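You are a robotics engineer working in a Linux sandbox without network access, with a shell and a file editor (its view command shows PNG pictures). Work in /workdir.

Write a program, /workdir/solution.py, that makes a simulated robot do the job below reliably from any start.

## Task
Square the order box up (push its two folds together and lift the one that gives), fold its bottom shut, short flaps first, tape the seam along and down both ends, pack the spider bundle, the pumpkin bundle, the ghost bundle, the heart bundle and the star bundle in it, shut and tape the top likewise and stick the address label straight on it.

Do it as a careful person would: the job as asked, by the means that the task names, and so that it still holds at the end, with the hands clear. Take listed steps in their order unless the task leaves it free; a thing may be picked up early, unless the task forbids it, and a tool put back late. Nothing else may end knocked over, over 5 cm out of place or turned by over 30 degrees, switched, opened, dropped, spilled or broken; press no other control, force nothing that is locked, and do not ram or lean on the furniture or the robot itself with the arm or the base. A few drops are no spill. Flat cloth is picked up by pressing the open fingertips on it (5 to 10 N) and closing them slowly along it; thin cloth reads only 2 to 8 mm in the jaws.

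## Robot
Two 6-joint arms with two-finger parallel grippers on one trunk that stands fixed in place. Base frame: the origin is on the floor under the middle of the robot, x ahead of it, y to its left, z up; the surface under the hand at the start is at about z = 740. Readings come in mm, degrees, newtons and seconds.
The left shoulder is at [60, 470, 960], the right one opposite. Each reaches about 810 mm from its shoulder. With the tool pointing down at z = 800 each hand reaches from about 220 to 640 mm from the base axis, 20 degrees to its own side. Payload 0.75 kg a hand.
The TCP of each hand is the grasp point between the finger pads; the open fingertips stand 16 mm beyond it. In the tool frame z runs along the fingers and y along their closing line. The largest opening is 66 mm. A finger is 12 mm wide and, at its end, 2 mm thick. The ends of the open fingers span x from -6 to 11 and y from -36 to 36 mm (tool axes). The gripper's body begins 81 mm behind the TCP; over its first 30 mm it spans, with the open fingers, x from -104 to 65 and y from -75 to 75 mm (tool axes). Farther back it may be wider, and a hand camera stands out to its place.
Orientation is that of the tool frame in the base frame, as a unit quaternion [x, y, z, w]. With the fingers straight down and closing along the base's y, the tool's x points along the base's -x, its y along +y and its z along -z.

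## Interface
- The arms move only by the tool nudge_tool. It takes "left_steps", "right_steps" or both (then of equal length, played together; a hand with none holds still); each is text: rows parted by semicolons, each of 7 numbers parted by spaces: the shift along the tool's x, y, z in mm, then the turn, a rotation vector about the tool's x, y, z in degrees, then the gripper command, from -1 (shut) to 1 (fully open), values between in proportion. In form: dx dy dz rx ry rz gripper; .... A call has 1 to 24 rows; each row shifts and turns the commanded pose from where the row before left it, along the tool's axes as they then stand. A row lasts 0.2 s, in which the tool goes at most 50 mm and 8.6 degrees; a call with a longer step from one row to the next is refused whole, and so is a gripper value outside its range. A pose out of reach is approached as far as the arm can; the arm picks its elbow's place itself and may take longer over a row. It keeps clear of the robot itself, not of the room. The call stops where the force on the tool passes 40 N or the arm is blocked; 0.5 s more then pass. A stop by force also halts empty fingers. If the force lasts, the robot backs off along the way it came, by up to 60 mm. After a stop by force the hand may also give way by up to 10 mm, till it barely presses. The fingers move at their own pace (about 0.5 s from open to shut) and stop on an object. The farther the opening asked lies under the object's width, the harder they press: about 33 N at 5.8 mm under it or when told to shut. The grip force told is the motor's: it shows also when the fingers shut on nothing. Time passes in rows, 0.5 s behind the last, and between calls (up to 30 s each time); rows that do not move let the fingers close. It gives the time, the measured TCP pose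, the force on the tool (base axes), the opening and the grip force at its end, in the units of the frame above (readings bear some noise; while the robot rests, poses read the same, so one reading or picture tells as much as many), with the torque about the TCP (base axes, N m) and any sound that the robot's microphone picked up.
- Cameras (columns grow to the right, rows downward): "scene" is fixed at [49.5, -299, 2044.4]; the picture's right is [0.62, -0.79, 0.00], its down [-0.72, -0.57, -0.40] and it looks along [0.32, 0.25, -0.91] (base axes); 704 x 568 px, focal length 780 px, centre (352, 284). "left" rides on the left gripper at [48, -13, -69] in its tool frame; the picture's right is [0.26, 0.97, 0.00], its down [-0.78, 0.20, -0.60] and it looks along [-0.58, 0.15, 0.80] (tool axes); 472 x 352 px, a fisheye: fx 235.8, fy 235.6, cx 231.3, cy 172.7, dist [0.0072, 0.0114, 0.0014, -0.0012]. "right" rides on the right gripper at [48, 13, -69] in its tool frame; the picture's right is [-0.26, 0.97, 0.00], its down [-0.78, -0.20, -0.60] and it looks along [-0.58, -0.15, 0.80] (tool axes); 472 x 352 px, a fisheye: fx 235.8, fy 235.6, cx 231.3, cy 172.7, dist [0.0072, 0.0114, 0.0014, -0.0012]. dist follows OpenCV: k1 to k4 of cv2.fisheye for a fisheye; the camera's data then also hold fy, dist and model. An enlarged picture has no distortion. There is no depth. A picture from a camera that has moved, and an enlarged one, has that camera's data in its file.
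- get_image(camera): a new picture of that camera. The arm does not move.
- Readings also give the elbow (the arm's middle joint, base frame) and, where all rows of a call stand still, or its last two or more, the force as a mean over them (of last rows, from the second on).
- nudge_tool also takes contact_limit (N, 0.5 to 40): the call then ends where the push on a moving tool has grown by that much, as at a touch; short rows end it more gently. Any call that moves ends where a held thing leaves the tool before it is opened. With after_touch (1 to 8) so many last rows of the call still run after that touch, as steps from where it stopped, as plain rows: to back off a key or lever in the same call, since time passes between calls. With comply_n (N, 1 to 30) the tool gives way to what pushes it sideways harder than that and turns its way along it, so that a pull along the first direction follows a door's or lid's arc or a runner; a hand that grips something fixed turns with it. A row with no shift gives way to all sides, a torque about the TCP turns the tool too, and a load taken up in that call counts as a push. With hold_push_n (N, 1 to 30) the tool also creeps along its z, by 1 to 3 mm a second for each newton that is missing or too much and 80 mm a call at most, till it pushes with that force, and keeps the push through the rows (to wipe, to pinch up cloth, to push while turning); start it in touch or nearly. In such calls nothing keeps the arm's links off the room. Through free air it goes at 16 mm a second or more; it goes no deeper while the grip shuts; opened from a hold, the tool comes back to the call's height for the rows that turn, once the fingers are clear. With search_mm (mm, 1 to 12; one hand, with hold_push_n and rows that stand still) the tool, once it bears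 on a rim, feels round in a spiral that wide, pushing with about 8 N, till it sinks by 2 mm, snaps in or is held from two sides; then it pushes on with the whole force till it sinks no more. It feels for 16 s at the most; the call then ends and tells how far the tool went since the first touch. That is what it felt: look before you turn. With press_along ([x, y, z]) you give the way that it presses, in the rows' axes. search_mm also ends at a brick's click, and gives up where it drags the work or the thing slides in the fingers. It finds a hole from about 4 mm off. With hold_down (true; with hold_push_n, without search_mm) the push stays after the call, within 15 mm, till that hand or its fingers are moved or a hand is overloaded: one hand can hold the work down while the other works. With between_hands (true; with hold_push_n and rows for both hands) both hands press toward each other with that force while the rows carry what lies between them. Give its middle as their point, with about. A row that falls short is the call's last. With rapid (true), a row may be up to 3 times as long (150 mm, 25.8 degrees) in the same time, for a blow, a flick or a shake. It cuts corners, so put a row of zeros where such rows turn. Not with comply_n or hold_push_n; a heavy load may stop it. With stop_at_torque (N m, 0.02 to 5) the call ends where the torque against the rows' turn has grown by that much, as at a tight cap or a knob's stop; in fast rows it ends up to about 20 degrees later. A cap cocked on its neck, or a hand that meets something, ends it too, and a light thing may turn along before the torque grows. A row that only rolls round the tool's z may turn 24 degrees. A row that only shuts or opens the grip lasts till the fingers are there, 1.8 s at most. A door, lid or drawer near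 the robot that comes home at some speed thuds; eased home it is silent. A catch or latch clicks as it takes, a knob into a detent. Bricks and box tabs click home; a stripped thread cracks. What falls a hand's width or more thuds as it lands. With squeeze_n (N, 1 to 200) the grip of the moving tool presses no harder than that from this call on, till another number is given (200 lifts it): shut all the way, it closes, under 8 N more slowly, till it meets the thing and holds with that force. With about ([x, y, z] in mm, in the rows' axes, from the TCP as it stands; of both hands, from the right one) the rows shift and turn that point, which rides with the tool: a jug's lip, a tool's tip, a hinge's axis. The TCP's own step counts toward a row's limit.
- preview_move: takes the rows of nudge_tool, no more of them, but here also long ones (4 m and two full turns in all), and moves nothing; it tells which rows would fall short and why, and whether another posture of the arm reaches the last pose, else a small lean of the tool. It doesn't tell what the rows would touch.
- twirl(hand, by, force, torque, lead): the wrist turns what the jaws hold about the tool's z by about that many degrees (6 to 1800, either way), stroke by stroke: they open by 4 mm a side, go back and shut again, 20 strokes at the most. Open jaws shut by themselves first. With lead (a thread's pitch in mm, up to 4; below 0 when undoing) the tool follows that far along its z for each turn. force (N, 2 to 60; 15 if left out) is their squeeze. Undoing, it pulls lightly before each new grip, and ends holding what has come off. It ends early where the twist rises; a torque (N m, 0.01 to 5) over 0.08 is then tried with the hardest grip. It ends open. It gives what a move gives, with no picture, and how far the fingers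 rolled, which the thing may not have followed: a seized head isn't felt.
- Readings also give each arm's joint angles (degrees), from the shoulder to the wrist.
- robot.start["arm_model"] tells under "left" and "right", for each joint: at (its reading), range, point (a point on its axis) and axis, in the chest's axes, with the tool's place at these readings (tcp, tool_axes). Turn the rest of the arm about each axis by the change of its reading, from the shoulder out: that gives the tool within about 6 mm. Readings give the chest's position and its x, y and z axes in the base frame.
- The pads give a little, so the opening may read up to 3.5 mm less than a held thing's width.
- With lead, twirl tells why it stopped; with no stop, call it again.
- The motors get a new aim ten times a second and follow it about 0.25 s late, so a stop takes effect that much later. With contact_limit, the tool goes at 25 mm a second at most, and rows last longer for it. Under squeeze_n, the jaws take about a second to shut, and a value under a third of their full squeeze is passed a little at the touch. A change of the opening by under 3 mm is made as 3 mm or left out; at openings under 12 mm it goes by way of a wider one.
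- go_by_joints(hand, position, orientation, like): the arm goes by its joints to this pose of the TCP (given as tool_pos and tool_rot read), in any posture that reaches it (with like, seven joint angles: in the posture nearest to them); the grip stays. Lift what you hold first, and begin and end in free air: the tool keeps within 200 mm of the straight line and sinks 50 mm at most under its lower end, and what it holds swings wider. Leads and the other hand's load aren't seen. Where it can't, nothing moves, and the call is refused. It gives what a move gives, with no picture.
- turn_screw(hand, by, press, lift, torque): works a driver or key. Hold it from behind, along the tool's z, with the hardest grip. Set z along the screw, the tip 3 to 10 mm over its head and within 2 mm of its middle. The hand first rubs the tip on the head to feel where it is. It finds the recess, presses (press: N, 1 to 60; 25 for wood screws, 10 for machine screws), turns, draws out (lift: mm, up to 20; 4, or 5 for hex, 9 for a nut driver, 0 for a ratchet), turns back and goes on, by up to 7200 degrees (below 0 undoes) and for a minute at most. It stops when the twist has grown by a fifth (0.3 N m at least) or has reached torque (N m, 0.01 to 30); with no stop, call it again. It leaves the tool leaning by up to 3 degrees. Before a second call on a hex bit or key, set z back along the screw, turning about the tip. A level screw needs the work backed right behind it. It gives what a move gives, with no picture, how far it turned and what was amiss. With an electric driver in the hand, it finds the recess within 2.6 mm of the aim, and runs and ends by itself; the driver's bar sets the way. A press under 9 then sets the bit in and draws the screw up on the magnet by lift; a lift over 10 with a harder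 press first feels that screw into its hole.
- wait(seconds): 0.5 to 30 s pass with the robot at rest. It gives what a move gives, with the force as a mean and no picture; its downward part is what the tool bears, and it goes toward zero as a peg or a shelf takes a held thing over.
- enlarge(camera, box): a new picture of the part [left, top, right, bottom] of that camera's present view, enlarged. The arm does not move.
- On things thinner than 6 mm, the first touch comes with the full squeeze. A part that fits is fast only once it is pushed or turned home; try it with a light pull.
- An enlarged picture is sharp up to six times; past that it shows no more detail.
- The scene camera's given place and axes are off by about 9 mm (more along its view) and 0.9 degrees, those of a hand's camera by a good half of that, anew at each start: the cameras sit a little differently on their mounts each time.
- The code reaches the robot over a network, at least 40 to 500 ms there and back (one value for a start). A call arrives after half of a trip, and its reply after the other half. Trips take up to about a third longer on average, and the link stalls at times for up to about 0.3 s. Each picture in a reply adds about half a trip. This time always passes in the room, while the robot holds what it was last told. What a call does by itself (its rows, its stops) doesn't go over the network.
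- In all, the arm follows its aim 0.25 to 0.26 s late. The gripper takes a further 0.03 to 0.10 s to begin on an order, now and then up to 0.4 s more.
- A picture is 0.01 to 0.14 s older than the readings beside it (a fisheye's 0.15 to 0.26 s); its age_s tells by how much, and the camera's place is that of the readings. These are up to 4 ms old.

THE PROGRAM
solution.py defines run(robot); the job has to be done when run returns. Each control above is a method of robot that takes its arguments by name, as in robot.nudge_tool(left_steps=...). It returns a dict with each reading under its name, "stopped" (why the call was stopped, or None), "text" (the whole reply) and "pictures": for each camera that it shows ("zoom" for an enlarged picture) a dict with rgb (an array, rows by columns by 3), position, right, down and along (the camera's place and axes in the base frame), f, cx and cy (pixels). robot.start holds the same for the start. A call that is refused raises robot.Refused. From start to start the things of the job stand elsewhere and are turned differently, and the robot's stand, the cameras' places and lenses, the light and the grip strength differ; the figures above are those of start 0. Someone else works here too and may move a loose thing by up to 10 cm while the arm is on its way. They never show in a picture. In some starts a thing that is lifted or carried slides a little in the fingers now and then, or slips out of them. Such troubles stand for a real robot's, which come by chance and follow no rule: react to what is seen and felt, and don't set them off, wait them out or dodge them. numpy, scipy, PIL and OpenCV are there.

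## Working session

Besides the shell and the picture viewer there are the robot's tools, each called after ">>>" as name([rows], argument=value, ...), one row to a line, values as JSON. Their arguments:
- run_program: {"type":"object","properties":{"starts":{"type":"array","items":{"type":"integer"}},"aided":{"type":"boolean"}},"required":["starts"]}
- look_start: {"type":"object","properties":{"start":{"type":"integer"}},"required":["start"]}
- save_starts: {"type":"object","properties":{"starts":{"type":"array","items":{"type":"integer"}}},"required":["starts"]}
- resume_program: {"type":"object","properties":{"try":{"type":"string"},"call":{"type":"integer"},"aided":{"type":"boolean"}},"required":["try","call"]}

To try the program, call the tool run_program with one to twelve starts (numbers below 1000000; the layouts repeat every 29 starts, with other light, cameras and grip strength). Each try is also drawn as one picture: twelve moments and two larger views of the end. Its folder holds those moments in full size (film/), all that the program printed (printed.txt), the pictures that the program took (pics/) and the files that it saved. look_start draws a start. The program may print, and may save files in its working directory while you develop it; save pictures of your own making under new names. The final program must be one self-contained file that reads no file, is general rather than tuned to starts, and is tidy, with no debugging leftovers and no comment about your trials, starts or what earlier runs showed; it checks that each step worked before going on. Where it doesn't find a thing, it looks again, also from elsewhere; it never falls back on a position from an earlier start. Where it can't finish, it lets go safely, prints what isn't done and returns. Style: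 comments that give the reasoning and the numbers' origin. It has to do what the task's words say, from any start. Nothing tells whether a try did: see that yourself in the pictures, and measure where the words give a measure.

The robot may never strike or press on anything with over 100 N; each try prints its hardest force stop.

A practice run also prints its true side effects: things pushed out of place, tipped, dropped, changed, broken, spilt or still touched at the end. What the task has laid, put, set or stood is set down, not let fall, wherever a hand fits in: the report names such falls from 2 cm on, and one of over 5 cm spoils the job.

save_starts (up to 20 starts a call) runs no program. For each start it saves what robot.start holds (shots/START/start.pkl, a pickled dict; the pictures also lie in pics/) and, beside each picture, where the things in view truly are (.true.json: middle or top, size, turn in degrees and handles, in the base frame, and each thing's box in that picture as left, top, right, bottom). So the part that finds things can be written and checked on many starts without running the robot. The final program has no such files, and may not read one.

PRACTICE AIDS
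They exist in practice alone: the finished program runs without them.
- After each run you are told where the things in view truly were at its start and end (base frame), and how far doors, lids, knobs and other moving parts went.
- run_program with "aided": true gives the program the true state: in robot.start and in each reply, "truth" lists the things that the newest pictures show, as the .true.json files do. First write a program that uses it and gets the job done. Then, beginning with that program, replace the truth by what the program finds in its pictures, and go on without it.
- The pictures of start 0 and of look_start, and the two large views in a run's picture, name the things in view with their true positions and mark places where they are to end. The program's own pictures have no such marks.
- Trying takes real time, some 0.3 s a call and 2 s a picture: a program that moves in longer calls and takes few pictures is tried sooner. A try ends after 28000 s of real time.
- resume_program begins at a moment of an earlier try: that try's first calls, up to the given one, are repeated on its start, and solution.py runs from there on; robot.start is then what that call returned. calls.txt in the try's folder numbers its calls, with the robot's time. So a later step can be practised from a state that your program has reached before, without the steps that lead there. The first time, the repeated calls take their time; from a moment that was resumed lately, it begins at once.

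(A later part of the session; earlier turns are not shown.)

```bash
cd /workdir; cat src/7_plan.py
```

```text
# ---------------------------------------------------------------- choosing places

def both(poses):
    """A list of poses for both hands, as a path for each."""
    return {hand: [pair[hand] for pair in poses] for hand in HANDS}


def grid(*ranges):
    return np.array(list(itertools.product(*ranges)), float)


def apart(a, b):
    """How far the box's ends move from one place to another: a degree makes 2 mm."""
    return norm((a - b) * [1, 1, 2])


def rim(place, u, e, z=TABLE + 5):
    """Points along a rectangle that spans these ranges of u and e."""
    site, t = Site.of(place, z), np.linspace(0, 1, 11)[:, None]
    corners = [site.at(a, b, 0) for a, b in zip(np.repeat(u, 2), (*e, *e[::-1]))]
    return np.vstack([a + (b - a) * t for a, b in zip(corners, corners[1:] + corners[:1])])


class Planning(Looking):
    """The shoulders are 940 mm apart, so there is little table that both hands reach, and that at a slant only.
    For each stage the box is brought to where the poses of that stage have the most to spare."""

    def ease(self, poses, things=None, load=None):
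        """How well the hands do at these (hand, pose): degrees to spare in the joints, or mm to the things if fewer."""
        worst = math.inf
        for hand, pose in poses:
            q = self.rig.joints(hand, pose)
            worst = min(worst, ease_of(q))
            if q is not None and things is not None:
                middles, radii = balls(hand, q + self.rig.x[Rig.PART[hand][:6]], pose.gap or 0, load)
                worst = min(worst, (things.distance(middles[:-7]) - radii[:-7]).min())
        return worst

    def room_for_box(self, place, near):
        """How far the standing box would be from its neighbours; its middle also stays well over the table."""
        return min(near.distance(rim(place, (-114, 114), (-79, 79))).min() - 8, (place[0] - self.table_edge - 70) / 2)

    def best_place(self, ease_at, wish, *ranges, stay=False):
        """The place for the standing box where it has room and the hands do best; of good ones, the nearest to a wish.
        If it may stay, it does so wherever that is nearly as good."""
        near = self.neighbours()

        def score(place):
            return min(self.room_for_box(place, near), 14, ease_at(place, near))

        best, most = None, -math.inf
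        for place in sorted(grid(*ranges), key=lambda place: norm(place - wish)):
            far = norm(place - wish) / 30
            if min(self.room_for_box(place, near), 14) - far > most and score(place) - far > most:
                best, most = place, score(place) - far
        if stay and score(self.place) > min(score(best) - 2, 7):
            best = self.place
        say('place', ease_at.__qualname__.split('.')[1], best, 'room %.0f ease %.0f' % (self.room_for_box(best, near), ease_at(best, near)))
        return best

    def choose_stand(self, z):
        """Where to shut flaps that are hinged at height z. The left hand's reach to the far flap is what limits it."""
        def ease_at(place, near):
            top = Site.of(place, z)
            poses = [(hand, on_short_flap(top, hand, angle, off)) for hand in HANDS for angle, off in ((0, 18), (90, 0), (70, 30))]
            poses += [(hand, on_long_flap(top, hand, angle)) for hand in HANDS for angle in (10, 92)]
            poses += [('right', between_short_flaps(top, 100, 33))]
            if self.box.lying:
                poses += [('right', on_upper_flap(Site.of(place, TABLE + 140), 90, -10, -8, 0)), *astride_short_flaps(top, 8, 88).items()]
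            else:
                poses += by_short_flaps(top, 40, False).items()
            return min(self.ease(poses, near), *(self.long_flap_slant(top, hand)[1] for hand in HANDS))

        return self.best_place(ease_at, [355, -105, -38], range(310, 421, 10), range(-180, -39, 10), range(-56, -20, 7))

    def long_flap_slant(self, top, hand):
        """The slant at which a finger best lies over that hand's long flap, and how well the hand does then."""
        usual = 32 if hand == 'left' else 25
        ease = {slant: self.ease([(hand, over_long_flap(top, hand, angle, slant=slant)) for angle in (0, 45)])
                for slant in ((usual,) if hand == 'left' else range(usual, 47, 7))}
        slant = max(ease, key=lambda slant: min(ease[slant], 12) - (slant - usual) / 7)
        return slant, ease[slant] - (slant - usual) / 2

    def choose_taping(self):
        """Where to tape. The right hand's reach to the left end, with the gun laid back, is what limits it.
        That arm is weak when it is nearly straight, so it has to be able to get 20 mm farther."""
        def ease_at(place, near):
            top = Site.of(place, self.top.c[2])
            points = (150, 30), (140, -52, -6), (-135, 10, 66), (-135, -52, 66), (-215, -10, 20)
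            gun = [('right', with_roller(top, HANGING, *point)) for point in points]
            gun += [('right', with_roller(top.moved(20 * top.e), HANGING, -142, 0, 64))]
            hands = [('left', beside_seam(top, 0)), ('left', across_seam(top, 0)), *at_corners(top.moved(-35 * Z), out=20).items()]
            return min(self.ease(gun, near, gun_balls(HANGING)), self.ease(hands, near))

        return self.best_place(ease_at, [375, -110, -28], range(325, 436, 10), range(-180, -49, 10), range(-49, -6, 7), stay=True)

    def choose_packing(self, stay=False):
        """Only the left hand reaches the board, and only the right one gets into the box at all the leans needed.
        So the box needs a place on the right, and beside it a spot where the bundles change hands. Gives both."""
        near, upright = self.neighbours(), Box.upright()

        def box_score(place):
            room = self.room_for_box(place, near)
            poses = [*by_short_flaps(Site.of(place, TABLE + 91)).items()]
            poses += [('right', in_slot(place, bundle).moved(up * Z)) for bundle in BUNDLES for up in (0, 190)]
            return min(room, self.ease(poses)) if room > -10 else room - 50

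        def at_spot(hand, spot, flip=0):
            return hand, at_bundle(Site.of(spot + [0, 0, flip], TABLE + BUNDLE_HEIGHT), PACKING_LEAN)

        spots = []
        for spot in grid(range(300, 461, 20), range(-120, 81, 20), range(0, 360, 30)):
            room = min(near.distance(np.array([*spot[:2], TABLE + 5])) - 48, spot[0] - self.table_edge - 50)
            poses = [at_spot('right', spot), max((at_spot('left', spot, flip) for flip in (0, 180)), key=lambda pose: self.ease([pose]))]
            if self.ease(poses) > -50:
                hands = [balls(hand, self.rig.joints(hand, pose), OPEN) for hand, pose in poses]
                hands += [(middles - 75 * pose.R[:, 2], radii) for (middles, radii), (_, pose) in zip(hands, poses)]
                spots.append((min(room, self.ease(poses, near)), spot, *map(np.concatenate, zip(*hands))))
        scores, spots, middles, radii = map(np.array, zip(*sorted(spots, key=lambda spot: -spot[0])[:150]))

        def with_spot(place):
            score = box_score(place)
            if score < -10:
                return score, place, spots[0]
            panels = upright.panels(place)
            free = np.min([scores, (panels.distance(middles) - radii).min(1) - 14, panels.distance(level(spots) + (TABLE + 20) * Z) - 50], axis=0)
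            return min(score, free.max()), place, spots[free.argmax()]

        best = max(map(with_spot, grid(range(320, 461, 20), range(-290, -149, 20), range(-120, -49, 10))),
                   key=lambda found: min(found[0], 12) - norm(found[1] - [390, -200, -90]) / 40)
        if stay and with_spot(self.place)[0] > min(best[0] - 3, 5):
            best = with_spot(self.place)
        say('packing', best)
        return best[1:]

    def choose_landing(self, packing):
        """Where to land the box that is turned over: at the place for packing, if the hands get there."""
        def ease_at(place, near):
            path = turning_over(self.place, place)[26:]
            poses = [at_corners(*step) for step in path] + [at_corners(*path[-1], out=35)]
            if not all(self.arm[hand].reaches(*way, degrees=0) for hand, way in both(poses).items()):
                return -50
            carrying = self.ease(by_short_flaps(Site.of(place, TABLE + 91), 30, False).items())
            return min(self.ease([item for pair in poses[-2:] for item in pair.items()], near) + 11, carrying + 4)

        return self.best_place(ease_at, packing, range(320, 461, 20), range(-290, -109, 20), range(-120, -49, 10))

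    def choose_labelling(self):
        """Where the right hand can lay the label and the left one rub it on, with the way to the feeder free."""
        def ease_at(place, near):
            top = Site.of(place, self.top.c[2])
            label = label_site(top)
            poses = [('right', pinching(label, *point)) for point in ((-36, 3), (-20, 70), (-75, 15))]
            poses += [('left', on_label(label, u, e)) for u in (-50, 50) for e in (-22, 22)]
            poses += at_corners(top.moved(-35 * Z), out=20).items()
            fetching = [('right', pinching(Site.of(self.label, LABEL_HEIGHT), u, 0, gap=30)) for u in (-36, -65)]
            return min(self.ease(poses, near), self.ease(fetching, self.box.panels(place)))

        return self.best_place(ease_at, self.place, range(325, 436, 10), range(-180, -29, 10), range(-70, -20, 7), stay=True)

    def flap_slant(self, place, stand):
        """The slant at which the right hand best takes the lying tube by its flap, and how well it does."""
        middle, near = Site.of(place, TABLE + CARD + HALF_WIDE), self.neighbours()
        ease = {slant: self.ease([('right', pose) for pose in (
            on_upper_flap(middle, 0, -20, DIP, slant), on_upper_flap(middle, 0, 30, DIP, slant),
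            *(standing_up(place, stand, slant, t) for t in (0.3, 0.6, 1)))], near) for slant in (0, 15, 30)}
        slant = max(ease, key=lambda slant: min(ease[slant], 8) - slant / 100)
        return slant, ease[slant]

    def way_to_room(self, stand):
        """Places through which the flat box can slide to where the hands do better at it; None if it may stay."""
        near, old = self.neighbours(), self.place

        def room(place):
            return near.distance(rim(place, (-112, 262), (-122, 122))).min()

        def score(place, floor=-math.inf):
            """The slower tests are left out once it is below the floor."""
            flat, least = Site.of(place, TABLE), 10
            # The left wall leans out over the neighbours while it is bent past square.
            for test in (lambda: (flat.at(HALF_WIDE, 0, 0)[0] - self.table_edge - 100) / 2, lambda: room(place) - 4,
                         lambda: near.distance(rim(place, (-185, -184), (-122, 122), TABLE + 45)).min() - 4,
                         lambda: self.ease([*((hand, at_fold(flat, hand, 15, 3)) for hand in HANDS), ('right', at_rising_fold(flat, 135, 5))], near),
                         lambda: self.flap_slant(place, stand)[1]):
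                if least > floor:
                    least = min(least, test())
            return least

        best, most = None, score(old) + 2
        middle = Site.of(old, 0).at(HALF_WIDE, 0, 0)
        places = [np.array([*(middle + [dx, dy, 0] - HALF_WIDE * heading(yaw))[:2], yaw])
                  for dx, dy, yaw in grid(range(-90, 91, 15), range(-75, 76, 15), range(-126, -73, 6))] if most < 6 else []
        for place in sorted(places, key=lambda place: apart(place, old)):
            far, way = apart(place, old) / 60, np.linspace(old, place, 9)
            worth = score(place, most + far) - far
            if worth > most and min(map(room, way)) > min(room(old) - 1, 3):
                best, most = way, worth
        say('room', old, score(old), None if best is None else (best[-1], score(best[-1])))
        return best

    def dragging(self, hand, way):
        """Where that hand best presses to slide the flat box along a way, as (u, e, lean): near its end of the box
        and upright, if it reaches."""
        def worth(u, e, lean):
            poses = [(hand, on_flat_box(place, hand, u, e, lean).moved(up * Z)) for place in way[::4] for up in (0, 90)]
            return min(self.ease(poses), self.ease(poses[::2], self.neighbours()), 7) - lean / 20 - abs(u - HALF_WIDE + 140 * SIDE[hand]) / 60

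        spots = ((-85, -20, 50), (0, -95)) if hand == 'left' else ((215,), (0,))
        return max(grid(*spots, range(0, 41, 5)), key=lambda how: worth(*how))

    def gun_twist(self, place):
        """The least twist of the hand against the handle that keeps the wrist off the end of its roll."""
        for twist in (0, 4, -4, 8, -8, 12, -12):
            poses = [at_handle(place, up, twist) for up in (110, 0, 250)] + [laying_gun(place, HANG, twist)]
            if self.arm['right'].reaches(*poses, degrees=4):
                return twist
        return 0
```

```bash
cd /workdir; sed -n 1,440p src/8_job.py
```

```text
# ---------------------------------------------------------------- the job

def carried(pose, old, new):
    """Where a pose gets to when what it belongs to slides from one place to another."""
    R = spin(2, new[2] - old[2])
    return pose.but(p=R @ (pose.p - level(old)) + level(new), R=R @ pose.R)


def with_flaps(*angles):
    return [{'flaps': np.array(four, float)} for four in angles]


SEAM = [(u, 1.5 * CARD) for u in range(-108, 109, 9)]
END_WALL = HALF_LONG + CARD
ON_WALL = END_WALL + ROLLER_RADIUS


class Job(Planning):
    def __init__(self, robot):
        super().__init__(robot)
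        self.stand = self.packing = self.spot = None        # where the flaps are folded, the box packed, bundles handed over
        self.grasp, self.twist = HANGING, 0                 # the gun's pose in the tool's axes, and its twist there
        self.aside, self.drift, self.sunk = 0, ZERO, 0      # the roller's aim beside the seam, and corrections to it

    def steps(self):
        return [('find the things', self.survey),
                ('square the box up', self.square_up),
                ('stand it bottom up', lambda: self.again(self.stand_up, [{'lying': True}, {'lying': False}])),
                ('fold the bottom shut', self.fold_flaps),
                ('tape the bottom', self.tape_seam),
                ('turn the box over', self.turn_over),
                *[(f'pack the {bundle.name} bundle', functools.partial(self.pack, bundle)) for bundle in BUNDLES],
                ('fold the top shut', self.fold_flaps),
                ('tape the top', self.tape_seam),
                ('stick the label on', self.stick_label)]

    # ------------------------------------------------------------ when something goes wrong

    def back_off(self):
        """Stop pushing, let go of the box, and draw the hands back and up. What they carry stays in them."""
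        for hand in ('right', 'left'):
            arm = self.arm[hand]
            empty = arm.load is None
            pose = arm.pose.but(gap=min(arm.width + 20, OPEN) if empty and arm.width > 1.5 else 0)
            back = pose.moved(5 * Z - 20 * empty * pose.R[:, 2])
            above = back.moved(max(self.top.c[2] + 110 - (back.p + back.R @ arm.contact)[2], 0) * Z)
            for goal in (pose, back, above):
                with contextlib.suppress(Trouble):
                    self.go(mm=12, rest=3, touching=True, **{hand: goal})

    def again(self, step, shapes=({},), times=3):
        """Try a step until it works. After a failure the box is sought anew, in the shapes that it may now have."""
        for _ in range(times - 1):
            try:
                return step()
            except Trouble as trouble:
                say(f'{trouble}; trying again', [f.name for f in traceback.extract_tb(trouble.__traceback__)][1:4])
                self.back_off()
                self.find_box(shapes)
        return step()

    def lay_down(self, hand, path, above=75, gap=OPEN):
        """Lower what the hand carries along a path, and let go of it."""
        arm, path = self.arm[hand], [pose.but(gap=0) for pose in path]
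        self.to(**{hand: path[0].moved(above * Z)})
        self.settle(hand, mm=3)
        self.go(mm=12, touching=True, **{hand: path[0].moved(15 * Z)})
        self.go(mm=5, touching=True, **{hand: path})
        self.grip(**{hand: gap})
        arm.carry(None)
        self.go(mm=15, **{hand: arm.aim.moved(max(above, 90) * Z)})

    def give_up(self):
        """Put back what the hands carry, and take them out of the way."""
        self.back_off()
        for hand, arm in self.arm.items():
            with contextlib.suppress(Trouble):
                if arm.load is not None:
                    self.lay_down(hand, arm.way_back, 130)
                self.park(hand)

    # ------------------------------------------------------------ squaring

    def square_up(self):
        self.stand = self.choose_stand(TABLE + 163.5)
        # The seam between the layers is some 8 mm over the table; other heights make up for the error of the feel.
        seams = itertools.cycle((7.3, 5.8, 8.8, 7.3, 4.8))

        def attempt():
            self.arm['right'].carry(None)
            if self.box.shear < 14:
                self.box.shear = FLAT
            if self.box.shear < 50:
                self.make_room()
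            if self.box.shear < 76:
                self.arm['right'].carry(None, contact=OUTER_TIP)
                if self.box.shear < 14:
                    self.open_folds(next(seams))
                else:
                    self.catch_fold()
                self.bend_walls()

        self.again(attempt, [{'shear': shear} for shear in (FLAT, 25, 45, 65, 85)], times=8)
        self.arm['right'].carry(None)

    def make_room(self):
        """Slide the flat box under the fingertips. It may slip under them, so it can take several goes."""
        for _ in range(4):
            way = self.way_to_room(self.stand)
            if way is None:
                return
            spots, shear = {hand: self.dragging(hand, way) for hand in HANDS}, self.box.shear

            def tips(place, shear, up, push=0):
                return {hand: on_flat_box(place, hand, *spot, shear).moved(up * Z).but(push=-push * Z) for hand, spot in spots.items()}

            self.to(**tips(way[0], shear, 85))
            self.see(*CAMERAS, moved=(6, 2), shear=shear / 8)
            if norm(self.place - way[0]) < 15:
                # Walls that have sprung up are pressed down along their arc, and let up the same way.
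                arc = np.linspace(shear, 0, 4)
                self.go(mm=15, touching=True, **both([tips(way[0], angle, 15) for angle in arc]))
                self.go(mm=8, touching=True, **both([tips(place, 0, 0, 6) for place in way]))
                self.go(mm=15, **both([*(tips(way[-1], angle, 5) for angle in arc[::-1]), tips(way[-1], shear, 85)]))
                self.place = way[-1]
                self.see(*CAMERAS, moved=(40, 20), shear=shear / 4)

    def set_stop(self, *hands):
        """Feel for the table beside the folds with these hands, and give its height for each. The left tip is then
        set down at its fold as a stop: there it cannot ride up over the card."""
        flat = self.flat
        self.go(**{hand: [at_fold(flat, hand, 15, up) for up in (80, 16)] for hand in hands})
        self.feel_down(**{hand: at_fold(flat, hand, 15, 7) for hand in hands})
        table = {hand: self.arm[hand].point[2] - TABLE for hand in hands}
        # A tip that is pressed on the table sticks there, so it is lifted for the way.
        self.go(mm=5, touching=True, **{hand: at_fold(flat, hand, 15, table[hand] + (3 if hand == 'left' else 12)) for hand in hands})
        stop = at_fold(flat, 'left', 0, table['left'])
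        self.go(mm=3, touching=True, left=[stop.moved(2 * Z), stop.but(push=-5 * Z)])
        return table

    def open_folds(self, seam):
        """Push the folds together and lift the right one, by a tip that high over the table."""
        self.approach(lambda: {hand: at_fold(self.flat, hand, 15, 100) for hand in HANDS})
        left, right, flat, table = self.arm['left'], self.arm['right'], self.flat, self.set_stop(*HANDS)

        def tips(out, push, lift=0):
            """The table's friction bears some of the push for the left tip."""
            return {'left': at_fold(flat, 'left', max(out, 0), table['left']).but(push=0.75 * push * flat.u - 5 * Z),
                    'right': at_fold(flat, 'right', out, table['right'] + seam + lift, push)}

        self.go(mm=4, right=tips(9, 0)['right'])
        self.settle('right')
        self.go(mm=3, touching=True, **tips(-3, 0))
        # The creases buckle under some 25 N. The readings are led to 32 N, since the robot stops at 40.
        push, spans = 10, []
        for lift in (0, 0, 0, 25):
            self.go(mm=3, touching=True, **tips(0, push, lift))
            spans.append(norm(right.point - left.point))
            push += min(0.6 * (32 - max(norm(right.force), norm(left.force))), 32 - push, 2 if lift else 10)
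        peek()
        self.go(mm=5, touching=True, **tips(-6, 0.7 * push, 60))
        peek()
        # A box that opens is 8 mm shorter from fold to fold by now; one that tilts as a plate is not.
        shorter = spans[2] - norm(right.point - left.point)
        log('span', np.array(spans), shorter, table)
        self.box.shear = 28
        if shorter < 3 or not self.look('scene', moved=(25, 8), shear=8) or self.box.shear < 15:
            self.box.shear = FLAT
            self.go(mm=6, touching=True, **both([tips(0, 6, 4), tips(15, 0, 4)]))
            raise Trouble('the fold did not give')

    def catch_fold(self):
        """Get the tip into the notch of walls that stand open already. They are soft, so the inner tip presses them
        down to a known height. At a lean of 3.5 degrees the outer one is then level with the notch."""
        self.approach(lambda: {'left': at_fold(self.flat, 'left', 15, 100),
                               'right': at_rising_fold(self.flat, self.box.shear, 3.5).moved(25 * self.flat.u + 70 * Z)}, shear=6)
        self.set_stop('left')
        flat, shear = self.flat, min(self.box.shear - 7, 50)
        self.go(mm=6, touching=True, right=[at_rising_fold(flat, angle, 3.5).moved(out * flat.u)
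                                            for angle, out in ((self.box.shear + 5, 18), (shear, 14), (shear, 0))])
        self.go(deg=4, touching=True, right=[at_rising_fold(flat, shear, lean, -4 * flat.u) for lean in (3.5, 14)])
        self.box.shear = shear
        peek()

    def bend_walls(self):
        """Swing the walls up against the left tip, and on past square to where they meet, at 135 degrees.
        From there they spring back to about 84. Aimed at the stop, the push does not tip the box."""
        right, flat, stop = self.arm['right'], self.flat, self.arm['left'].pose
        arc = [at_rising_fold(flat, shear, np.interp(shear, (30, 76), (18, 9))) for shear in np.linspace(self.box.shear, 76, 7)]
        self.go(mm=7, touching=True, left=[stop.but(push=5 * flat.u - 3 * Z)] * len(arc),
                right=[pose.but(push=5 * unit(stop.p - pose.p - pose.R @ OUTER_TIP)) for pose in arc])
        peek()
        # The stop has to make way for the left wall. From then on a push downward keeps the box from sliding.
        pinning = -15 * Z - 4 * flat.u
        self.go(mm=7, deg=4, touching=True, right=at_rising_fold(flat, 79, 7, pinning))
        peek()
        if abs(right.pose.p[2] - right.aim.p[2]) > 12:
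            raise Trouble('the finger has slipped off the fold')
        home = unit(level(SHOULDER['left'] - stop.p))
        self.go(mm=12, touching=True, left=[stop.moved(up * Z - out * flat.u + back * home) for out, up, back in ((12, 10, 0), (45, 65, 5), (55, 130, 70))],
                right=[at_rising_fold(flat, shear, 6, pinning) for shear in (82, 88, 96)])
        self.box.shear = 96
        if self.look('left', 'scene', moved=(30, 6), shear=8) and self.box.shear < 85:
            raise Trouble('the box slides instead of bending')
        flat = self.flat
        self.park('left')
        self.go(mm=7, touching=True, right=[at_rising_fold(flat, shear, 5, -down * Z - on * flat.u)
                                            for shear, down, on in ((105, 13, 2), (115, 10, 1), (125, 8, 0), (135, 8, 0))])
        peek()
        self.go(mm=8, touching=True, right=[at_rising_fold(flat, shear, 5) for shear in range(128, 87, -8)])
        # The outer tip may have wedged itself into the notch, so the inner one holds the box down while it is drawn out.
        inner, tilted = right.aim.p - right.aim.R @ OUTER_TIP, at_rising_fold(flat, 88, -14)
        self.go(deg=4, touching=True, right=tilted.but(p=inner + tilted.R @ OUTER_TIP, push=-3 * Z))
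        peek()
        self.go(right=[right.aim.but(push=ZERO).moved(out * flat.u + up * Z) for out, up in ((0, 25), (50, 90))])
        self.box.shear = 84
        self.see('scene', 'right', moved=(40, 10), shear=8)
        if self.box.shear < 70:
            raise Trouble('the box does not stay square')

    def stand_up(self):
        """Take the tube by its upper near flap and stand it on its far flaps, at the place where it is to be shut."""
        if not self.box.lying:
            return
        slant, _ = self.flap_slant(self.place, self.stand)

        def lying():
            return self.flat._replace(c=self.box.middle(self.place))

        def held(depth):
            return on_upper_flap(lying(), 0, depth, DIP, slant).moved(HALF_WIDE * cos(self.box.shear) * self.flat.u)

        self.approach(lambda: {'right': held(-35).moved(30 * Z).but(gap=54)})
        self.go(right=held(-15))
        self.go(mm=10, right=held(30))
        self.grip(right=0)
        if not 1 < self.arm['right'].width < 7:
            raise Trouble('the fingers have missed the flap')
        middle = np.r_[lying().c[:2], self.place[2]]
        path = [standing_up(middle, self.stand, slant, t).moved(HALF_WIDE * cos(self.box.shear) * heading(yaw))
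                for t, yaw in np.linspace((0, middle[2]), (1, self.stand[2]), 10)]
        self.go(mm=12, deg=4, touching=True, right=path)
        self.go(mm=5, touching=True, right=path[-1].moved(-40 * Z))
        peek()
        self.box.lying, self.place = False, self.stand
        self.grip(right=54)
        self.go(mm=12, right=path[-1].moved(20 * Z - 8 * self.flat.e))
        self.see('scene', 'right', moved=(40, 15), shear=8, flaps=5)

    # ------------------------------------------------------------ folding

    def fold_flaps(self):
        """Fold whichever flaps of the upper end still stand, the short ones first."""
        def attempt():
            if self.box.flaps[[1, 3]].max() < 10:
                if self.box.far_flaps:
                    self.carry_open_box(self.choose_stand(self.top.c[2]))
                else:
                    self.lock_square()
            if self.box.flaps[[1, 3]].min() < 55:
                self.fold_short_flaps()
            if self.box.flaps[[0, 2]].min() < 30:
                self.fold_long_flaps()

        self.again(attempt, with_flaps((0, 0, 0, 0), (0, 17, 0, -17), (0, 30, 0, 30), (0, 80, 0, 80), (18, 85, 18, 85), (45, 88, 45, 88)), 5)

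    def lock_square(self):
        """A short flap that leans in by 16 degrees keeps the tube square, but only a square tube lets it in.
        So both are gripped, which squares it, and the right one is bent in while the left hand makes way."""
        self.approach(lambda: {hand: pose.but(gap=50) for hand, pose in astride_short_flaps(self.top, 12, 115).items()}, shear=3)
        top = self.top
        self.go(**astride_short_flaps(top, 8, 88))
        self.go(mm=12, **astride_short_flaps(top, 4, 50))
        self.pinch_short_flaps(*HANDS)
        peek()
        if norm(self.place - self.stand) > 25:
            top = Site.of(self.stand, top.c[2])
            self.go(mm=8, deg=3, touching=True, **astride_short_flaps(top, 4, 54))
            self.place = self.stand
        self.go(deg=4, touching=True, **both([astride_short_flaps(top, angle, 50) for angle in (10, 20, 30, 42)]))
        peek()
        self.grip(left=OPEN, right=OPEN)
        self.go(**astride_short_flaps(top, 25, 115))
        self.box.shear, self.box.flaps = 89, np.array([0, 17, 0, -17.0])
        self.see(*CAMERAS, moved=(20, 8), shear=3, flaps=(3, 8, 3, 8))

    def pinch_short_flaps(self, *hands):
        self.grip(**dict.fromkeys(hands, 0))
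        if not all(1 < self.arm[hand].width < 7 for hand in hands):
            raise Trouble('the fingers have missed a short flap')

    def fold_short_flaps(self):
        """Card springs back by some 50 degrees, so the flaps are pushed on into the box, to 130, and left there a
        while to creep. Both go at once: one alone would slide the box."""
        def tips(angles, off=0):
            return {hand: on_short_flap(self.top, hand, angle, off) for hand, angle in zip(HANDS, np.broadcast_to(angles, 2))}

        begin = np.minimum(self.box.flaps[[3, 1]], 17)
        # The tips come down well outside the flaps, whose lean is known to 10 degrees only.
        self.approach(lambda: {hand: pose.moved(45 * Z) for hand, pose in tips(begin, 32).items()})
        self.go(**tips(begin, 30))
        self.settle(*HANDS, mm=4)
        self.go(mm=6, touching=True, **both([tips(angles) for angles in (*np.linspace(begin, (40, 40), 5), *range(50, 101, 10))]))
        peek()
        # The flaps may meet the bundles before the end, which does no harm.
        with contextlib.suppress(Stopped):
            self.go(mm=6, touching=True, **both([tips(angle) for angle in (110, 120, 130)]))
        peek()
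        self.call('wait', seconds=20)
        self.go(mm=8, touching=True, **both([tips(angle, 1) for angle in range(120, 59, -10)]))
        self.go(**{hand: pose.moved(40 * Z) for hand, pose in tips(50, 25).items()})
        self.box.flaps = np.array([0, 80, 0, 80.0])
        self.see(*CAMERAS, moved=(20, 8), flaps=(3, 6, 3, 6))

    def fold_long_flaps(self):
        """The long flaps jam on short ones that stand up at all. So the right hand holds these down until the far
        flap lies over them, and then fetches the near one. One hand always presses the box on the table."""
        self.approach(lambda: {'left': over_long_flap(self.top, 'left', 0, 50), 'right': between_short_flaps(self.top, 85, 33)})
        top, begin = self.top, dict(zip(HANDS, np.clip(self.box.flaps[[2, 0]], 0, 30)))

        def over(hand, angle, up=0, force=0):
            return over_long_flap(top, hand, angle, up, force, self.long_flap_slant(top, hand)[0])

        def start(hand, most):
            self.go(**{hand: over(hand, begin[hand], 10)})
            self.go(mm=5, touching=True, **{hand: [over(hand, angle, force=10) for angle in np.linspace(begin[hand] + 3, most, 5)]})
            peek()
            # A flap that gives easily lets the finger sink below its aim; one that jams holds it up.
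            if self.arm[hand].pose.p[2] - self.arm[hand].aim.p[2] > 8:
                raise Trouble('a long flap jams')

        self.go(right=between_short_flaps(top, 60, 33))
        self.settle('right')
        self.go(mm=10, touching=True, right=between_short_flaps(top, 1, 33))
        self.grip(right=60)
        self.go(mm=5, touching=True, right=between_short_flaps(top, -15, 60))
        peek()
        start('left', 42)
        self.grip(right=33)
        self.go(mm=15, right=between_short_flaps(top, 100, 33).moved(-13 * top.e))
        self.box.flaps = np.array([0, 88, 42, 88], float)
        self.to(right=over('right', begin['right'], 35))
        start('right', 45)
        # Bent that far, a flap stays at about 18 degrees, and a fingertip on its face can take it on from there.
        for hand, flap in (('right', 0), ('left', 2)):
            self.go(mm=9, touching=True, **{hand: [over(hand, 30), over(hand, 18, 28)]})
            self.box.flaps[flap] = 18
            self.to(**{hand: on_long_flap(top, hand, 15, 30).moved(25 * Z)})
            self.go(mm=12, **{hand: on_long_flap(top, hand, 15, 10)})
            self.go(mm=6, touching=True, **{hand: [on_long_flap(top, hand, angle, force=np.interp(angle, (15, 45, 81, 92), (0, 7, 7, 11)))
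                                                   for angle in range(15, 93, 11)]})
            self.box.flaps[flap] = 90
            peek()
        if self.lag(*HANDS) > 16:
            raise Trouble('the long flaps do not shut')
        self.call('wait', seconds=15)
        self.go(mm=8, touching=True, **both([{hand: on_long_flap(top, hand, angle, off) for hand in HANDS}
                                             for angle, off in ((88, 0), (75, 0), (60, 0), (45, 3), (45, 45))]))
        self.box.flaps = np.array([45, 88, 45, 88.0])
        self.see(*CAMERAS, moved=(20, 8), flaps=(10, 2, 10, 2))
        if self.box.flaps[[0, 2]].min() < 25:
            raise Trouble('a long flap has sprung back')

    # ------------------------------------------------------------ taping

    def tape_seam(self):
        """Where the tape has not taken, another strip goes over it. It takes within some 14 mm of the seam only, and
        the gun swings toward the robot when it is pressed, so the roller is aimed a little beyond."""
        shapes = with_flaps((45, 88, 45, 88), (90, 90, 90, 90))
        for self.aside in (7, 13, 2, 10, 5):
            self.again(lambda: self.slide_box(self.choose_taping()), shapes)
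            self.again(self.take_gun, shapes)
            try:
                self.hold_flaps()
                self.tape_right_end()
                self.tape_along()
                self.tape_left_end()
            except Trouble as trouble:
                say(f'{trouble}; taping again', [f.name for f in traceback.extract_tb(trouble.__traceback__)][1:4])
                self.back_off()
            self.again(self.put_gun_back, shapes)
            bare = self.again(self.bare_spots, shapes)
            # One spot alone may be lost in a glint.
            if not (bare[1:] & bare[:-1]).any():
                return
            say('no tape; trying again')
            self.find_box(shapes)
        if bare.sum() > 5:
            raise Trouble('the tape does not take all along')
        print('A short stretch of the tape may not have taken.')

    def take_gun(self):
        """The hand's own camera has the last word on where the handle is."""
        arm = self.arm['right']
        if arm.load is not None and arm.width > 15:
            return
        # A gun that has slipped out goes back to where it was first taken.
        arm.carry(None, arm.way_back)
        for _ in range(4):
            self.to(right=over_gun(self.gun, self.gun_twist(self.gun)))
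            view = self.view('right')
            seen = refine([view], HANDLE.plus(HUB), red_like, self.gun)
            log('gun', seen, true_thing('red tape gun'))
            if seen is not None:
                break
            self.seek_gun([view])
        else:
            raise Trouble('the tape gun does not look as it should')
        shot(view, at_place(HANDLE.plus(HUB), seen))
        self.gun, twist = seen, self.gun_twist(seen)
        self.to(right=at_handle(seen, 110, twist))
        self.go(right=at_handle(seen, 55, twist))
        self.settle('right')
        self.go(mm=12, right=at_handle(seen, 0, twist))
        self.settle('right', mm=2)
        self.grip(right=0)
        # The handle is 22 mm thick.
        if not 17 < arm.width < 26:
            raise Trouble('the fingers have missed the handle')
        arm.carry(gun_balls(HANGING), arm.way_back or [laying_gun(seen, hang, twist) for hang in np.linspace(HANG, 0, 7)])
        self.go(mm=8, rest=3, touching=True, right=at_handle(seen, 110, twist))
        self.go(mm=20, right=at_handle(seen, 250, twist))
        self.twist = 0
        self.hold_gun(HANGING)

    def hold_gun(self, grasp):
        arm, self.grasp = self.arm['right'], grasp
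        arm.carry(gun_balls(grasp), arm.way_back, grasp.p + grasp.R @ ROLLER)

    def put_gun_back(self):
        self.take_gun()
        self.lay_down('right', self.arm['right'].way_back, 130, 54)
        peek()
        log('gun', self.gun, true_thing('red tape gun'))

    def see_gun(self, mm, deg):
        """Measure how the gun sits in the fingers. The left camera looks along the seam, the scene camera across it."""
        tool, grasp = self.arm['right'].pose, self.grasp
        views = [self.view('left', masked=()), self.view('scene', self.arm['right'].point, bare=True)]
```

```bash
cd /workdir; sed -n 441,883p src/8_job.py
```

```text
        def changed(x):
            R = turn(x[3:]) @ grasp.R
            return Pose(grasp.p + x[:3] + (grasp.R - R) @ ROLLER / 4, R)

        def solids_at(x):
            return TAPE.placed(*changed(x)[:2]).placed(tool.p, tool.R)

        fit = fit_outline(views, solids_at, lambda x: [view.eye for view in views], tape_like, np.zeros(6),
                          np.diag([mm, mm / 2, mm, deg, deg, deg]) ** 2)
        shot_all(views, solids_at(fit.x))
        log('gunfit', fit.good, fit.points, '%.2f' % fit.share, fit.x)
        if fit.share > 0.3:
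            self.hold_gun(changed(fit.x))
        log('roller', self.roller(), true_roller(self))

    def twist_gun(self, deg):
        """Reckon with another twist. Some 3 N across the roller are enough to twist the handle between the narrow
        pads by 8 to 11 degrees, about the fingers' length; that also sets the roller askew."""
        R = spin(2, deg - self.twist) @ self.grasp.R
        self.hold_gun(Pose(self.grasp.p + (self.grasp.R - R) @ (32 * X), R))
        self.twist = deg

    def roller(self):
        """Where the roller's axis is by the readings: (u, e, z) from the middle of the shut flaps' surface."""
        top = self.top
        return (self.arm['right'].point - top.at(0, 0, 1.5 * CARD)) @ np.column_stack([top.u, top.e, Z])

    def lead_roller(self, u, heights, lean, force=0):
        """Move it through these heights, with the corrections made so far. Gives what it misses the last one by."""
        top = self.top.moved((self.aside + self.drift[1]) * self.top.e + self.drift[0] * self.top.u + (self.drift[2] + self.sunk) * Z)
        self.go(mm=6, deg=3, touching=True, right=[with_roller(top, self.grasp, u, z, lean, force) for z in heights])
        return self.roller() - [u, self.aside, heights[-1] + self.sunk]

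    def roll(self, u, z, lean=8, force=0):
        """Bring the roller's axis there. The tape's pull and the joints' friction put it off by up to 15 mm, which
        the readings show, so the aim is corrected. Pressing down, the aim follows the roller's height instead."""
        self.sunk *= force > 0
        for _ in range(4):
            miss = self.lead_roller(u, [z], lean, force)
            self.sunk = np.clip(self.sunk + 0.7 * miss[2] * (force > 0), -12, 12)
            self.drift = np.clip(self.drift - 0.7 * miss * [1, 1, force == 0], -24, 24)
            if norm(miss * [1, 1.7, 1]) < 5:
                break
        log('roll', (u, z, lean, force), self.roller(), self.drift, '%.0f' % self.sunk, true_roller(self))

    def press_end(self, side, lean, *heights):
        """Roll over an end wall from height to height, 3 mm deeper each time (1.3 N), until the tape is heard to
        come off the roll. It takes from about 3 N on, and at twice that the gun slips in the fingers. So the first,
        short stretch finds the force, and the second gets little more."""
        for stretch, strokes in ((heights[:2], 9), (heights[1:], 3)):
            for _ in range(strokes):
                self.heard = ''
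                miss = self.lead_roller(side * ON_WALL, stretch, lean)
                self.drift = self.drift - [3 * side, 0.7 * miss[1], 0.7 * miss[2]]
                log('press', side, stretch, self.roller(), self.drift, 'F%.0f' % (self.arm['right'].force @ self.top.u), true_roller(self), self.heard)
                if 'rip' in self.heard:
                    break

    def hold_flaps(self):
        """The left hand shuts both long flaps, and keeps the box from sliding under the gun."""
        self.approach(lambda: {'left': across_seam(self.top, 110)}, flaps=(5, 1, 5, 1))
        top = self.top
        self.go(mm=8, touching=True, left=[across_seam(top, 60), across_seam(top, 0, 5), across_seam(top, 0, 17)])
        self.box.flaps = np.full(4, 90.0)
        self.see('left', 'scene', moved=(10, 4), flaps=1)

    def tape_right_end(self):
        """Up the right end wall, over the edge in the air (pressed, the roller jams there), and the first 60 mm of the seam.
        The tape bridges up to 60 mm between two places where it has taken."""
        self.drift = ZERO
        self.to(right=with_roller(self.top, self.grasp, 110, 70))
        for z, mm, deg in ((35, 8, 4), (28, 4, 2)):
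            self.go(right=with_roller(self.top, self.grasp, 100, z))
            self.see_gun(mm, deg)
        self.go(right=[with_roller(self.top, self.grasp, *point) for point in ((150, 30), (145, -45, -6))])
        self.roll(ON_WALL + 10, -54, -6)
        free = self.drift
        self.twist_gun(-11)
        self.press_end(1, 0, -57, -42, -7)
        self.twist_gun(-3)
        self.drift = np.r_[free[0], self.drift[1:]]
        self.roll(ON_WALL + 2, 28)
        self.roll(95, 28)
        self.see_gun(3, 3)
        self.twist_gun(0)
        for u in (95, 56):
            self.roll(u, ROLLER_RADIUS, force=7)

    def tape_along(self):
        """That much tape holds the flaps shut, so the left hand can make way."""
        top = self.top
        self.go(mm=10, touching=True, left=[across_seam(top, 0), across_seam(top, 45)])
        self.go(left=beside_seam(top, 40))
        self.go(mm=8, touching=True, left=[beside_seam(top, 0), beside_seam(top, 0, 17)])
        self.look('scene', moved=(6, 2), flaps=1)
        for u, lean in ((16, 8), (-24, 12), (-62, 18), (-101, 26)):
            self.roll(u, ROLLER_RADIUS, lean, 7)

    def tape_left_end(self):
        """Down the left end wall with the gun laid back, which keeps its blade off. Raised again, it cuts the tape."""
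        top = self.top
        # Pressed along the seam, the gun has swung by 3 mm more.
        self.aside += 3
        self.roll(-108, 30, 42)
        self.roll(-ON_WALL - 14, 22, 62)
        self.roll(-ON_WALL - 14, -10, 64)
        free = self.drift
        self.lead_roller(-ON_WALL - 4, [-10], 64)
        self.twist_gun(8.5)
        self.press_end(-1, 61, -9, -24, -56)
        for lean in (42, 28):
            self.lead_roller(-ON_WALL - 7, [-55], lean)
        self.drift = free
        self.roll(-ON_WALL - 30, -50, 30)
        self.roll(-ON_WALL - 100, -10, 20)
        self.roll(-ON_WALL - 70, 70)
        self.go(mm=10, left=[beside_seam(top, 0), beside_seam(top, 60)])

    def bare_spots(self):
        """For a row of spots up the left end, along the seam and down the right end: whether they lack tape."""
        self.to(**{hand: facing_end(self.top, hand) for hand in HANDS})
        views = self.box_views(*CAMERAS)
        if not fit_box(self.rig, self.box, views, moved=(10, 4), flaps=3).good:
            raise Trouble('the box does not look as it should')
        left, right = (self.tape_at([view], [(-SIDE[hand] * END_WALL, z) for z in range(-3, -53, -7)]) for hand, view in zip(HANDS, views))
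        return np.r_[left[::-1], self.tape_at(views, SEAM), right] < 0.15

    # ------------------------------------------------------------ moving the box

    def take_corners(self, z, slope, force):
        self.approach(lambda: at_corners(Site.of(self.place, z + 60), slope, out=50), flaps=2)
        site = Site.of(self.place, z)
        self.go(**at_corners(site, slope, out=20))
        self.settle(*HANDS, mm=3)
        self.go(mm=4, touching=True, rest=2, **both([at_corners(site, slope), at_corners(site, slope, force=force)]))

    def leave_corners(self, site, slope, rolled, up):
        self.go(mm=5, touching=True, **at_corners(site, slope, rolled, out=5))
        self.go(mm=12, **both([at_corners(site.moved(rise * Z), slope, rolled, out=35) for rise in (5, up)]))

    def slide_box(self, new):
        """Shift the box between both hands, when its flaps are folded and give no hold."""
        if apart(new, self.place) < 10:
            return
        z = self.top.c[2] - 35
        self.take_corners(z, 50, 6)
        self.go(mm=6, deg=2, touching=True, **both([at_corners(Site.of(place, z), force=6) for place in np.linspace(self.place, new, 4)]))
        self.place = new
        self.leave_corners(Site.of(new, z), 50, 0, 90)
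        self.see(*CAMERAS, moved=(15, 6), flaps=4)
        if norm(self.place - new) > 25:
            raise Trouble('the box has not come along')

    def turn_over(self):
        """Hold the box between both hands and roll it over in the air, where its flaps swing clear of all.
        Its outline is the same either way up; the tape tells which it is."""
        self.packing, self.spot = self.choose_packing()
        taped, upright = {'flaps': np.full(4, 90.0), 'far_flaps': 0}, {'flaps': np.zeros(4), 'far_flaps': 90}

        def bottom_up():
            vars(self.box).update(taped)
            lead = self.tape_at(self.box_views(*CAMERAS), SEAM)
            if (lead > 0.4).sum() < (lead < 0.4).sum():
                vars(self.box).update(upright)
            return not self.box.far_flaps

        def attempt():
            if self.box.far_flaps and not bottom_up():
                return
            new = self.choose_landing(self.packing)
            site, slope, _ = turning_over(self.place, new)[0]
            self.take_corners(site.c[2], slope, 10)
            path = turning_over(self.place, new)
            self.go(mm=12, deg=4, touching=True, **both([at_corners(*step, force=13) for step in path]))
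            peek()
            vars(self.box).update(upright)
            self.place = new
            self.leave_corners(*path[-1], 130)
            self.see(*CAMERAS, moved=(20, 8), flaps=4)
            if bottom_up():
                raise Trouble('the box has not turned over')

        self.again(attempt, [upright])

    def carry_open_box(self, new):
        """Lift it a little by its short flaps and set it down at the new place. From where one hand does not get
        to its flap, the other one drags it nearer first."""
        for _ in range(3):
            if apart(new, self.place) < 10:
                return
            hands = [hand for hand, pose in by_short_flaps(self.top, 60, False).items() if self.arm[hand].gets_to(pose)] or HANDS

            def at_flaps(up, bent=False, gap=None):
                return {hand: pose.but(gap=gap) for hand, pose in by_short_flaps(self.top, up, bent).items() if hand in hands}

            self.park(*set(HANDS) - set(hands))
            self.approach(lambda: at_flaps(60, gap=56))
            self.go(mm=12, **at_flaps(42))
            self.go(mm=10, touching=True, **at_flaps(0))
            old, poses = self.place, at_flaps(0, True, 0)
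            self.go(mm=4, touching=True, **poses)
            self.pinch_short_flaps(*hands)
            end, lift = (new, 14) if len(hands) == 2 else (np.r_[new[:2], old[2]], 2)
            path = [(place, lift) for place in np.linspace(old, end, 6)] + [(end, -1)]
            self.go(mm=10, deg=4, touching=True,
                    **{hand: [carried(pose, old, place).moved(up * Z) for place, up in path] for hand, pose in poses.items()})
            peek()
            self.place = end
            self.grip(**dict.fromkeys(hands, 56))
            for up in (5, 60):
                self.go(mm=12, touching=True, **at_flaps(up))
            self.see(*CAMERAS, moved=(15, 6) if len(hands) == 2 else (60, 30), flaps=6)

    # ------------------------------------------------------------ packing

    def pack(self, bundle):
        def attempt():
            for hand, arm in self.arm.items():
                # After a failure, a bundle that is still held goes back to where it was taken, for a fresh grip.
                if arm.load is not None and arm.width > 15:
                    self.lay_down(hand, arm.way_back)
                arm.carry(None)
            if apart(self.place, self.packing) > 14:
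                self.packing, self.spot = self.choose_packing(stay=True)
                self.carry_open_box(self.packing)
            if bundle not in self.bundles:
                self.locate_bundles()
            if bundle in self.unpacked:
                place, z = self.bundles.pop(bundle)
                if norm(place[:2] - self.spot[:2]) > 25 or abs(wrap(place[2] + bundle.closing - self.spot[2], 180)) > 20:
                    place = self.hand_over(bundle, place, z)
                self.stow(bundle, place)
                self.unpacked.remove(bundle)

        self.again(attempt, times=5)

    def locate_bundles(self):
        """Find those that are not packed yet. One that has slipped may lie anywhere on its way, or in the box already."""
        self.park(*HANDS)
        box, board, middle = self.box.panels(self.place), at_place(BOARD, self.board), (self.board + self.spot) / 2
        views = [self.view('scene', level(place) + (TABLE + 30) * Z) for place in (self.board, self.spot)]

        def find(views):
            found = {}
            for bundle, (place, score) in find_bundles(views, self.unpacked, middle, BOARD_TOP + BUNDLE_HEIGHT, box).items():
                # Whether it lies on the board or on the table tells the height of its top.
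                z = (BOARD_TOP if board.distance(level(place) + (TABLE + 5) * Z) < 10 else TABLE) + BUNDLE_HEIGHT
                # On the board they score over 0.5. A weaker match has to make up for it when it is refined.
                place = refine_bundle(views, bundle, place, z, 0.19 if score > 0.43 else 0.42)
                log('locate', bundle.name, place, z, true_thing(bundle.name + ' bundle'))
                if place is not None:
                    found[bundle] = place, z
            return found, self.unpacked[0] in found

        try:
            self.bundles = self.seek('next bundle', find, True, 'left', level(middle) + TABLE * Z, views)
        except Trouble:
            if not self.in_box(self.unpacked[0]):
                raise
            del self.unpacked[0]

    def in_box(self, bundle):
        """Whether the right camera sees that bundle on the floor of the box, besides those packed before."""
        floor = level(self.place) + (TABLE + 2 * CARD + BUNDLE_HEIGHT) * Z
        view = self.glance('right', floor, 290, steep=78)
        packed = [other for other in BUNDLES if other not in self.unpacked]
        place, score = find_bundles([view], [*packed, bundle], floor, floor[2])[bundle]
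        log('in box', place, score)
        return score > 0.4 and norm(place[:2] - floor[:2]) < HALF_LONG

    def take_bundle(self, hand, bundle, place, z, grip):
        """grip gives the hand's pose for a place of the bundle, whose top is at z. The hand's own camera has the last word."""
        arm = self.arm[hand]
        for _ in range(3):
            expected, pose = place, grip(place)
            self.to(**{hand: pose.moved(-80 * pose.R[:, 2])})
            view = self.view(hand)
            place = refine_bundle([view], bundle, expected, z)
            log('seen', bundle.name, place, true_thing(bundle.name + ' bundle'))
            if place is None:
                raise Trouble(f'the {bundle.name} bundle is not where it was')
            shot_bundle(view, bundle, place, z)
            if norm(place[:2] - expected[:2]) < 20:
                break
        pose = grip(place)
        self.go(mm=15, **{hand: pose.moved(-35 * pose.R[:, 2])})
        self.settle(hand, mm=2)
        self.go(mm=8, **{hand: pose})
        self.settle(hand, mm=3)
        if self.lag(hand) > 7:
            raise Trouble(f'a finger has landed on the {bundle.name} bundle')
        self.grip(**{hand: 0})
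        # Their widths are 35 to 54 mm.
        if arm.width < 28:
            raise Trouble(f'the fingers have missed the {bundle.name} bundle')
        arm.carry(np.array([[0, 0, 3, 42.0]]), [pose])
        self.go(mm=15, **{hand: arm.aim.moved(70 * Z)})
        log('held', arm.width, true_thing(bundle.name + ' bundle'))
        if arm.width < 28:
            raise Trouble(f'the {bundle.name} bundle has slipped out')

    def hand_over(self, bundle, place, z):
        """The left hand brings a bundle to the spot, leaning as far as its reach asks for. Gives its place there.
        So far out it is less exact than the right one, so it takes the bundle deeper."""
        things = Solids.of([PLATE]).plus(self.box.panels(self.place))

        def poses(place, flip, lean, tilt, turned):
            """Taking it from there, and leaving it."""
            depth = 19 - abs(tilt) / 5
            return (on_bundle(bundle, place, z, flip, lean, tilt=tilt, depth=depth),
                    on_bundle(bundle, self.spot + [0, 0, turned - bundle.closing], TABLE + BUNDLE_HEIGHT - 1, flip, lean, depth=depth))

        def worth(flip, lean, tilt, turned):
            """A tilt takes up some of the opening, which has only 11 mm to spare."""
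            taking, leaving = poses(place, flip, lean, tilt, turned)
            ease = self.ease([('left', pose) for pose in (taking, taking.moved(70 * Z), leaving)], things)
            return min(ease, 9) - abs(tilt) / 5 - abs(lean - PACKING_LEAN) / 20

        way = max(itertools.product((0, 180), (0, 12, 23, 35, 45), range(-25, 26, 5), (0, 180)), key=lambda way: worth(*way))
        log('how', way, worth(*way))
        self.take_bundle('left', bundle, place, z, lambda place: poses(place, *way)[0])
        self.lay_down('left', [poses(place, *way)[1]])
        return self.spot + [0, 0, way[-1] - bundle.closing]

    def stow(self, bundle, place):
        """The right hand takes it from the spot and sets it on the floor of the box. That arm then hides the box from
        the scene camera, and the bundle hides it from its own, so the left one watches."""
        arm, flip = self.arm['right'], 180 * (cos(place[2] + bundle.closing - self.spot[2]) < 0)
        self.to(left=watching(self.box.middle(self.place)))
        self.take_bundle('right', bundle, place, TABLE + BUNDLE_HEIGHT, lambda place: on_bundle(bundle, place, TABLE + BUNDLE_HEIGHT, flip))
        self.approach(lambda: {'right': in_slot(self.place, bundle, flip).moved(190 * Z)}, 'left')
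        slot = in_slot(self.place, bundle, flip)
        for up in (160, 70):
            self.go(mm=15, right=slot.moved(up * Z))
            self.settle('right')
        self.go(mm=12, touching=True, right=slot.moved(15 * Z))
        self.go(mm=5, touching=True, right=slot)
        if arm.width < 28 or self.lag('right') > 14:
            raise Trouble(f'the {bundle.name} bundle does not go in')
        self.grip(right=OPEN)
        arm.carry(None)
        self.go(mm=15, right=slot.moved(190 * Z).but(gap=OPEN))
        peek()
        log('stowed', true_in_box(self, bundle.name + ' bundle'))

    # ------------------------------------------------------------ the label

    def stick_label(self):
        self.again(lambda: self.slide_box(self.choose_labelling()))
        self.again(self.lay_label)
        self.again(self.rub_label)

    def take_label(self):
        """Pinch the end that overhangs the feeder, and peel the label off upward."""
        for _ in range(4):
            view = self.look_from('right', level(self.label) + LABEL_HEIGHT * Z, 210, steep=60)
            seen = refine_label(view, self.label, LABEL_HEIGHT)
            log('label', seen, true_thing('address label'))
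            if seen is not None:
                break
            self.seek_label([view])
        else:
            raise Trouble('the label does not look as it should')
        self.label, label = seen, Site.of(seen, LABEL_HEIGHT)
        self.to(right=pinching(label, -70, 60, gap=30))
        self.go(mm=15, right=pinching(label, -65, 0, gap=30))
        self.settle('right')
        self.go(mm=8, right=pinching(label, -36, 4, gap=30))
        self.grip(right=0)
        self.go(mm=6, touching=True, right=[pinching(label, u, up) for u, up in ((-32, 25), (-25, 55), (-25, 110))])
        peek()
        log('label', true_thing('address label'))
        self.arm['right'].carry(np.array([[0, 0, 40, 45.0]]), [pinching(label, -36, 8)])

    def see_label(self):
        """By how many degrees the label lies askew in the fingers; None if it does not show there.
        Its free end droops by 10 degrees."""
        tool = self.arm['right'].pose
        view = self.view('scene', tool.p, bare=True)

        def solids_at(x):
            return HELD_LABEL.placed(tool.p + x[:3], tool.R @ np.column_stack([Z, X, Y]) @ spin(2, x[3]) @ spin(1, 10 + x[4]))

        fit = max((fit_outline([view], solids_at, lambda x: [view.eye], paper_like, np.zeros(5), np.diag([5, 5, 3, 15, 3]) ** 2,
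                               [0, 0, 0, askew, 0]) for askew in (0, -14, 14)), key=lambda fit: fit.share)
        shot(view, solids_at(fit.x))
        log('held label', fit.points, '%.2f' % fit.share, fit.x, true_thing('address label'))
        return fit.x[3] if fit.points > 15 and fit.share > 0.5 else None

    def lay_label(self):
        """Its free end meets the box first. The left hand holds that down while the right one lets go."""
        if self.arm['right'].load is None:
            self.take_label()
        self.approach(lambda: {'right': pinching(label_site(self.top), -10, 110), 'left': on_label(label_site(self.top), 110, 0, 60)})
        label = label_site(self.top)
        self.go(mm=10, right=pinching(label, -14, 68))
        askew = self.see_label()
        if askew is None and refine_label(self.view('scene', level(self.label) + LABEL_HEIGHT * Z), self.label, LABEL_HEIGHT) is not None:
            self.arm['right'].carry(None)
            raise Trouble('the label has stayed on its feeder')

        def held(u, up, gap=0):
            return pinching(label, u, up, gap, askew or 0)

        self.go(mm=6, deg=3, touching=True, right=[held(-14, 68), held(-24, 42), held(-32, 22), held(-36, 8)])
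        self.go(left=on_label(label, 15, 0, 15))
        self.go(mm=5, touching=True, left=[on_label(label, 15, 0), on_label(label, 15, 0, 0, 6)])
        self.go(rest=3, touching=True, right=held(-36, 9, 12))
        self.arm['right'].carry(None)
        with contextlib.suppress(Trouble):
            self.go(mm=6, touching=True, right=[held(-60, 9, 12), held(-75, 25, 12)])
            self.go(mm=8, touching=True, left=on_label(label, 15, 0, 20))

    def rub_label(self):
        """Rub it on from the middle outward, and see that it lies straight."""
        label = label_site(self.top)
        self.park('right')
        self.to(left=on_label(label, 0, 0, 20))
        for e, u in itertools.product((0, -20, 20), (-44, 44)):
            self.go(mm=10, touching=True,
                    left=[on_label(label, 0, e, 6), on_label(label, 0, e, 0, 5), on_label(label, u, e, 0, 5), on_label(label, u, e, 8)])
        self.go(left=on_label(label, 60, 0, 70))
        self.park('left')
        views = self.box_views('scene')
        fit_box(self.rig, self.box, views, moved=(10, 4))
        label = label_site(self.top)
        seen = refine_label(views[0], np.r_[label.c[:2], yaw_of(label.u)], label.c[2])
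        say('label', seen, self.place, true_thing('address label'), true_box())
        if seen is None or abs(wrap(seen[2] - self.place[2], 180)) > 6:
            raise Trouble('the label does not lie straight on the box')


def run(robot):
    job = Job(robot)
    steps = job.steps()
    for k, (_, step) in enumerate(steps):
        try:
            step()
        except Trouble as trouble:
            print(f'Stopped, because {trouble}. Not done: {", ".join(name for name, _ in steps[k:])}.')
            job.give_up()
            return
    print('The box is packed, taped and labelled.')
```

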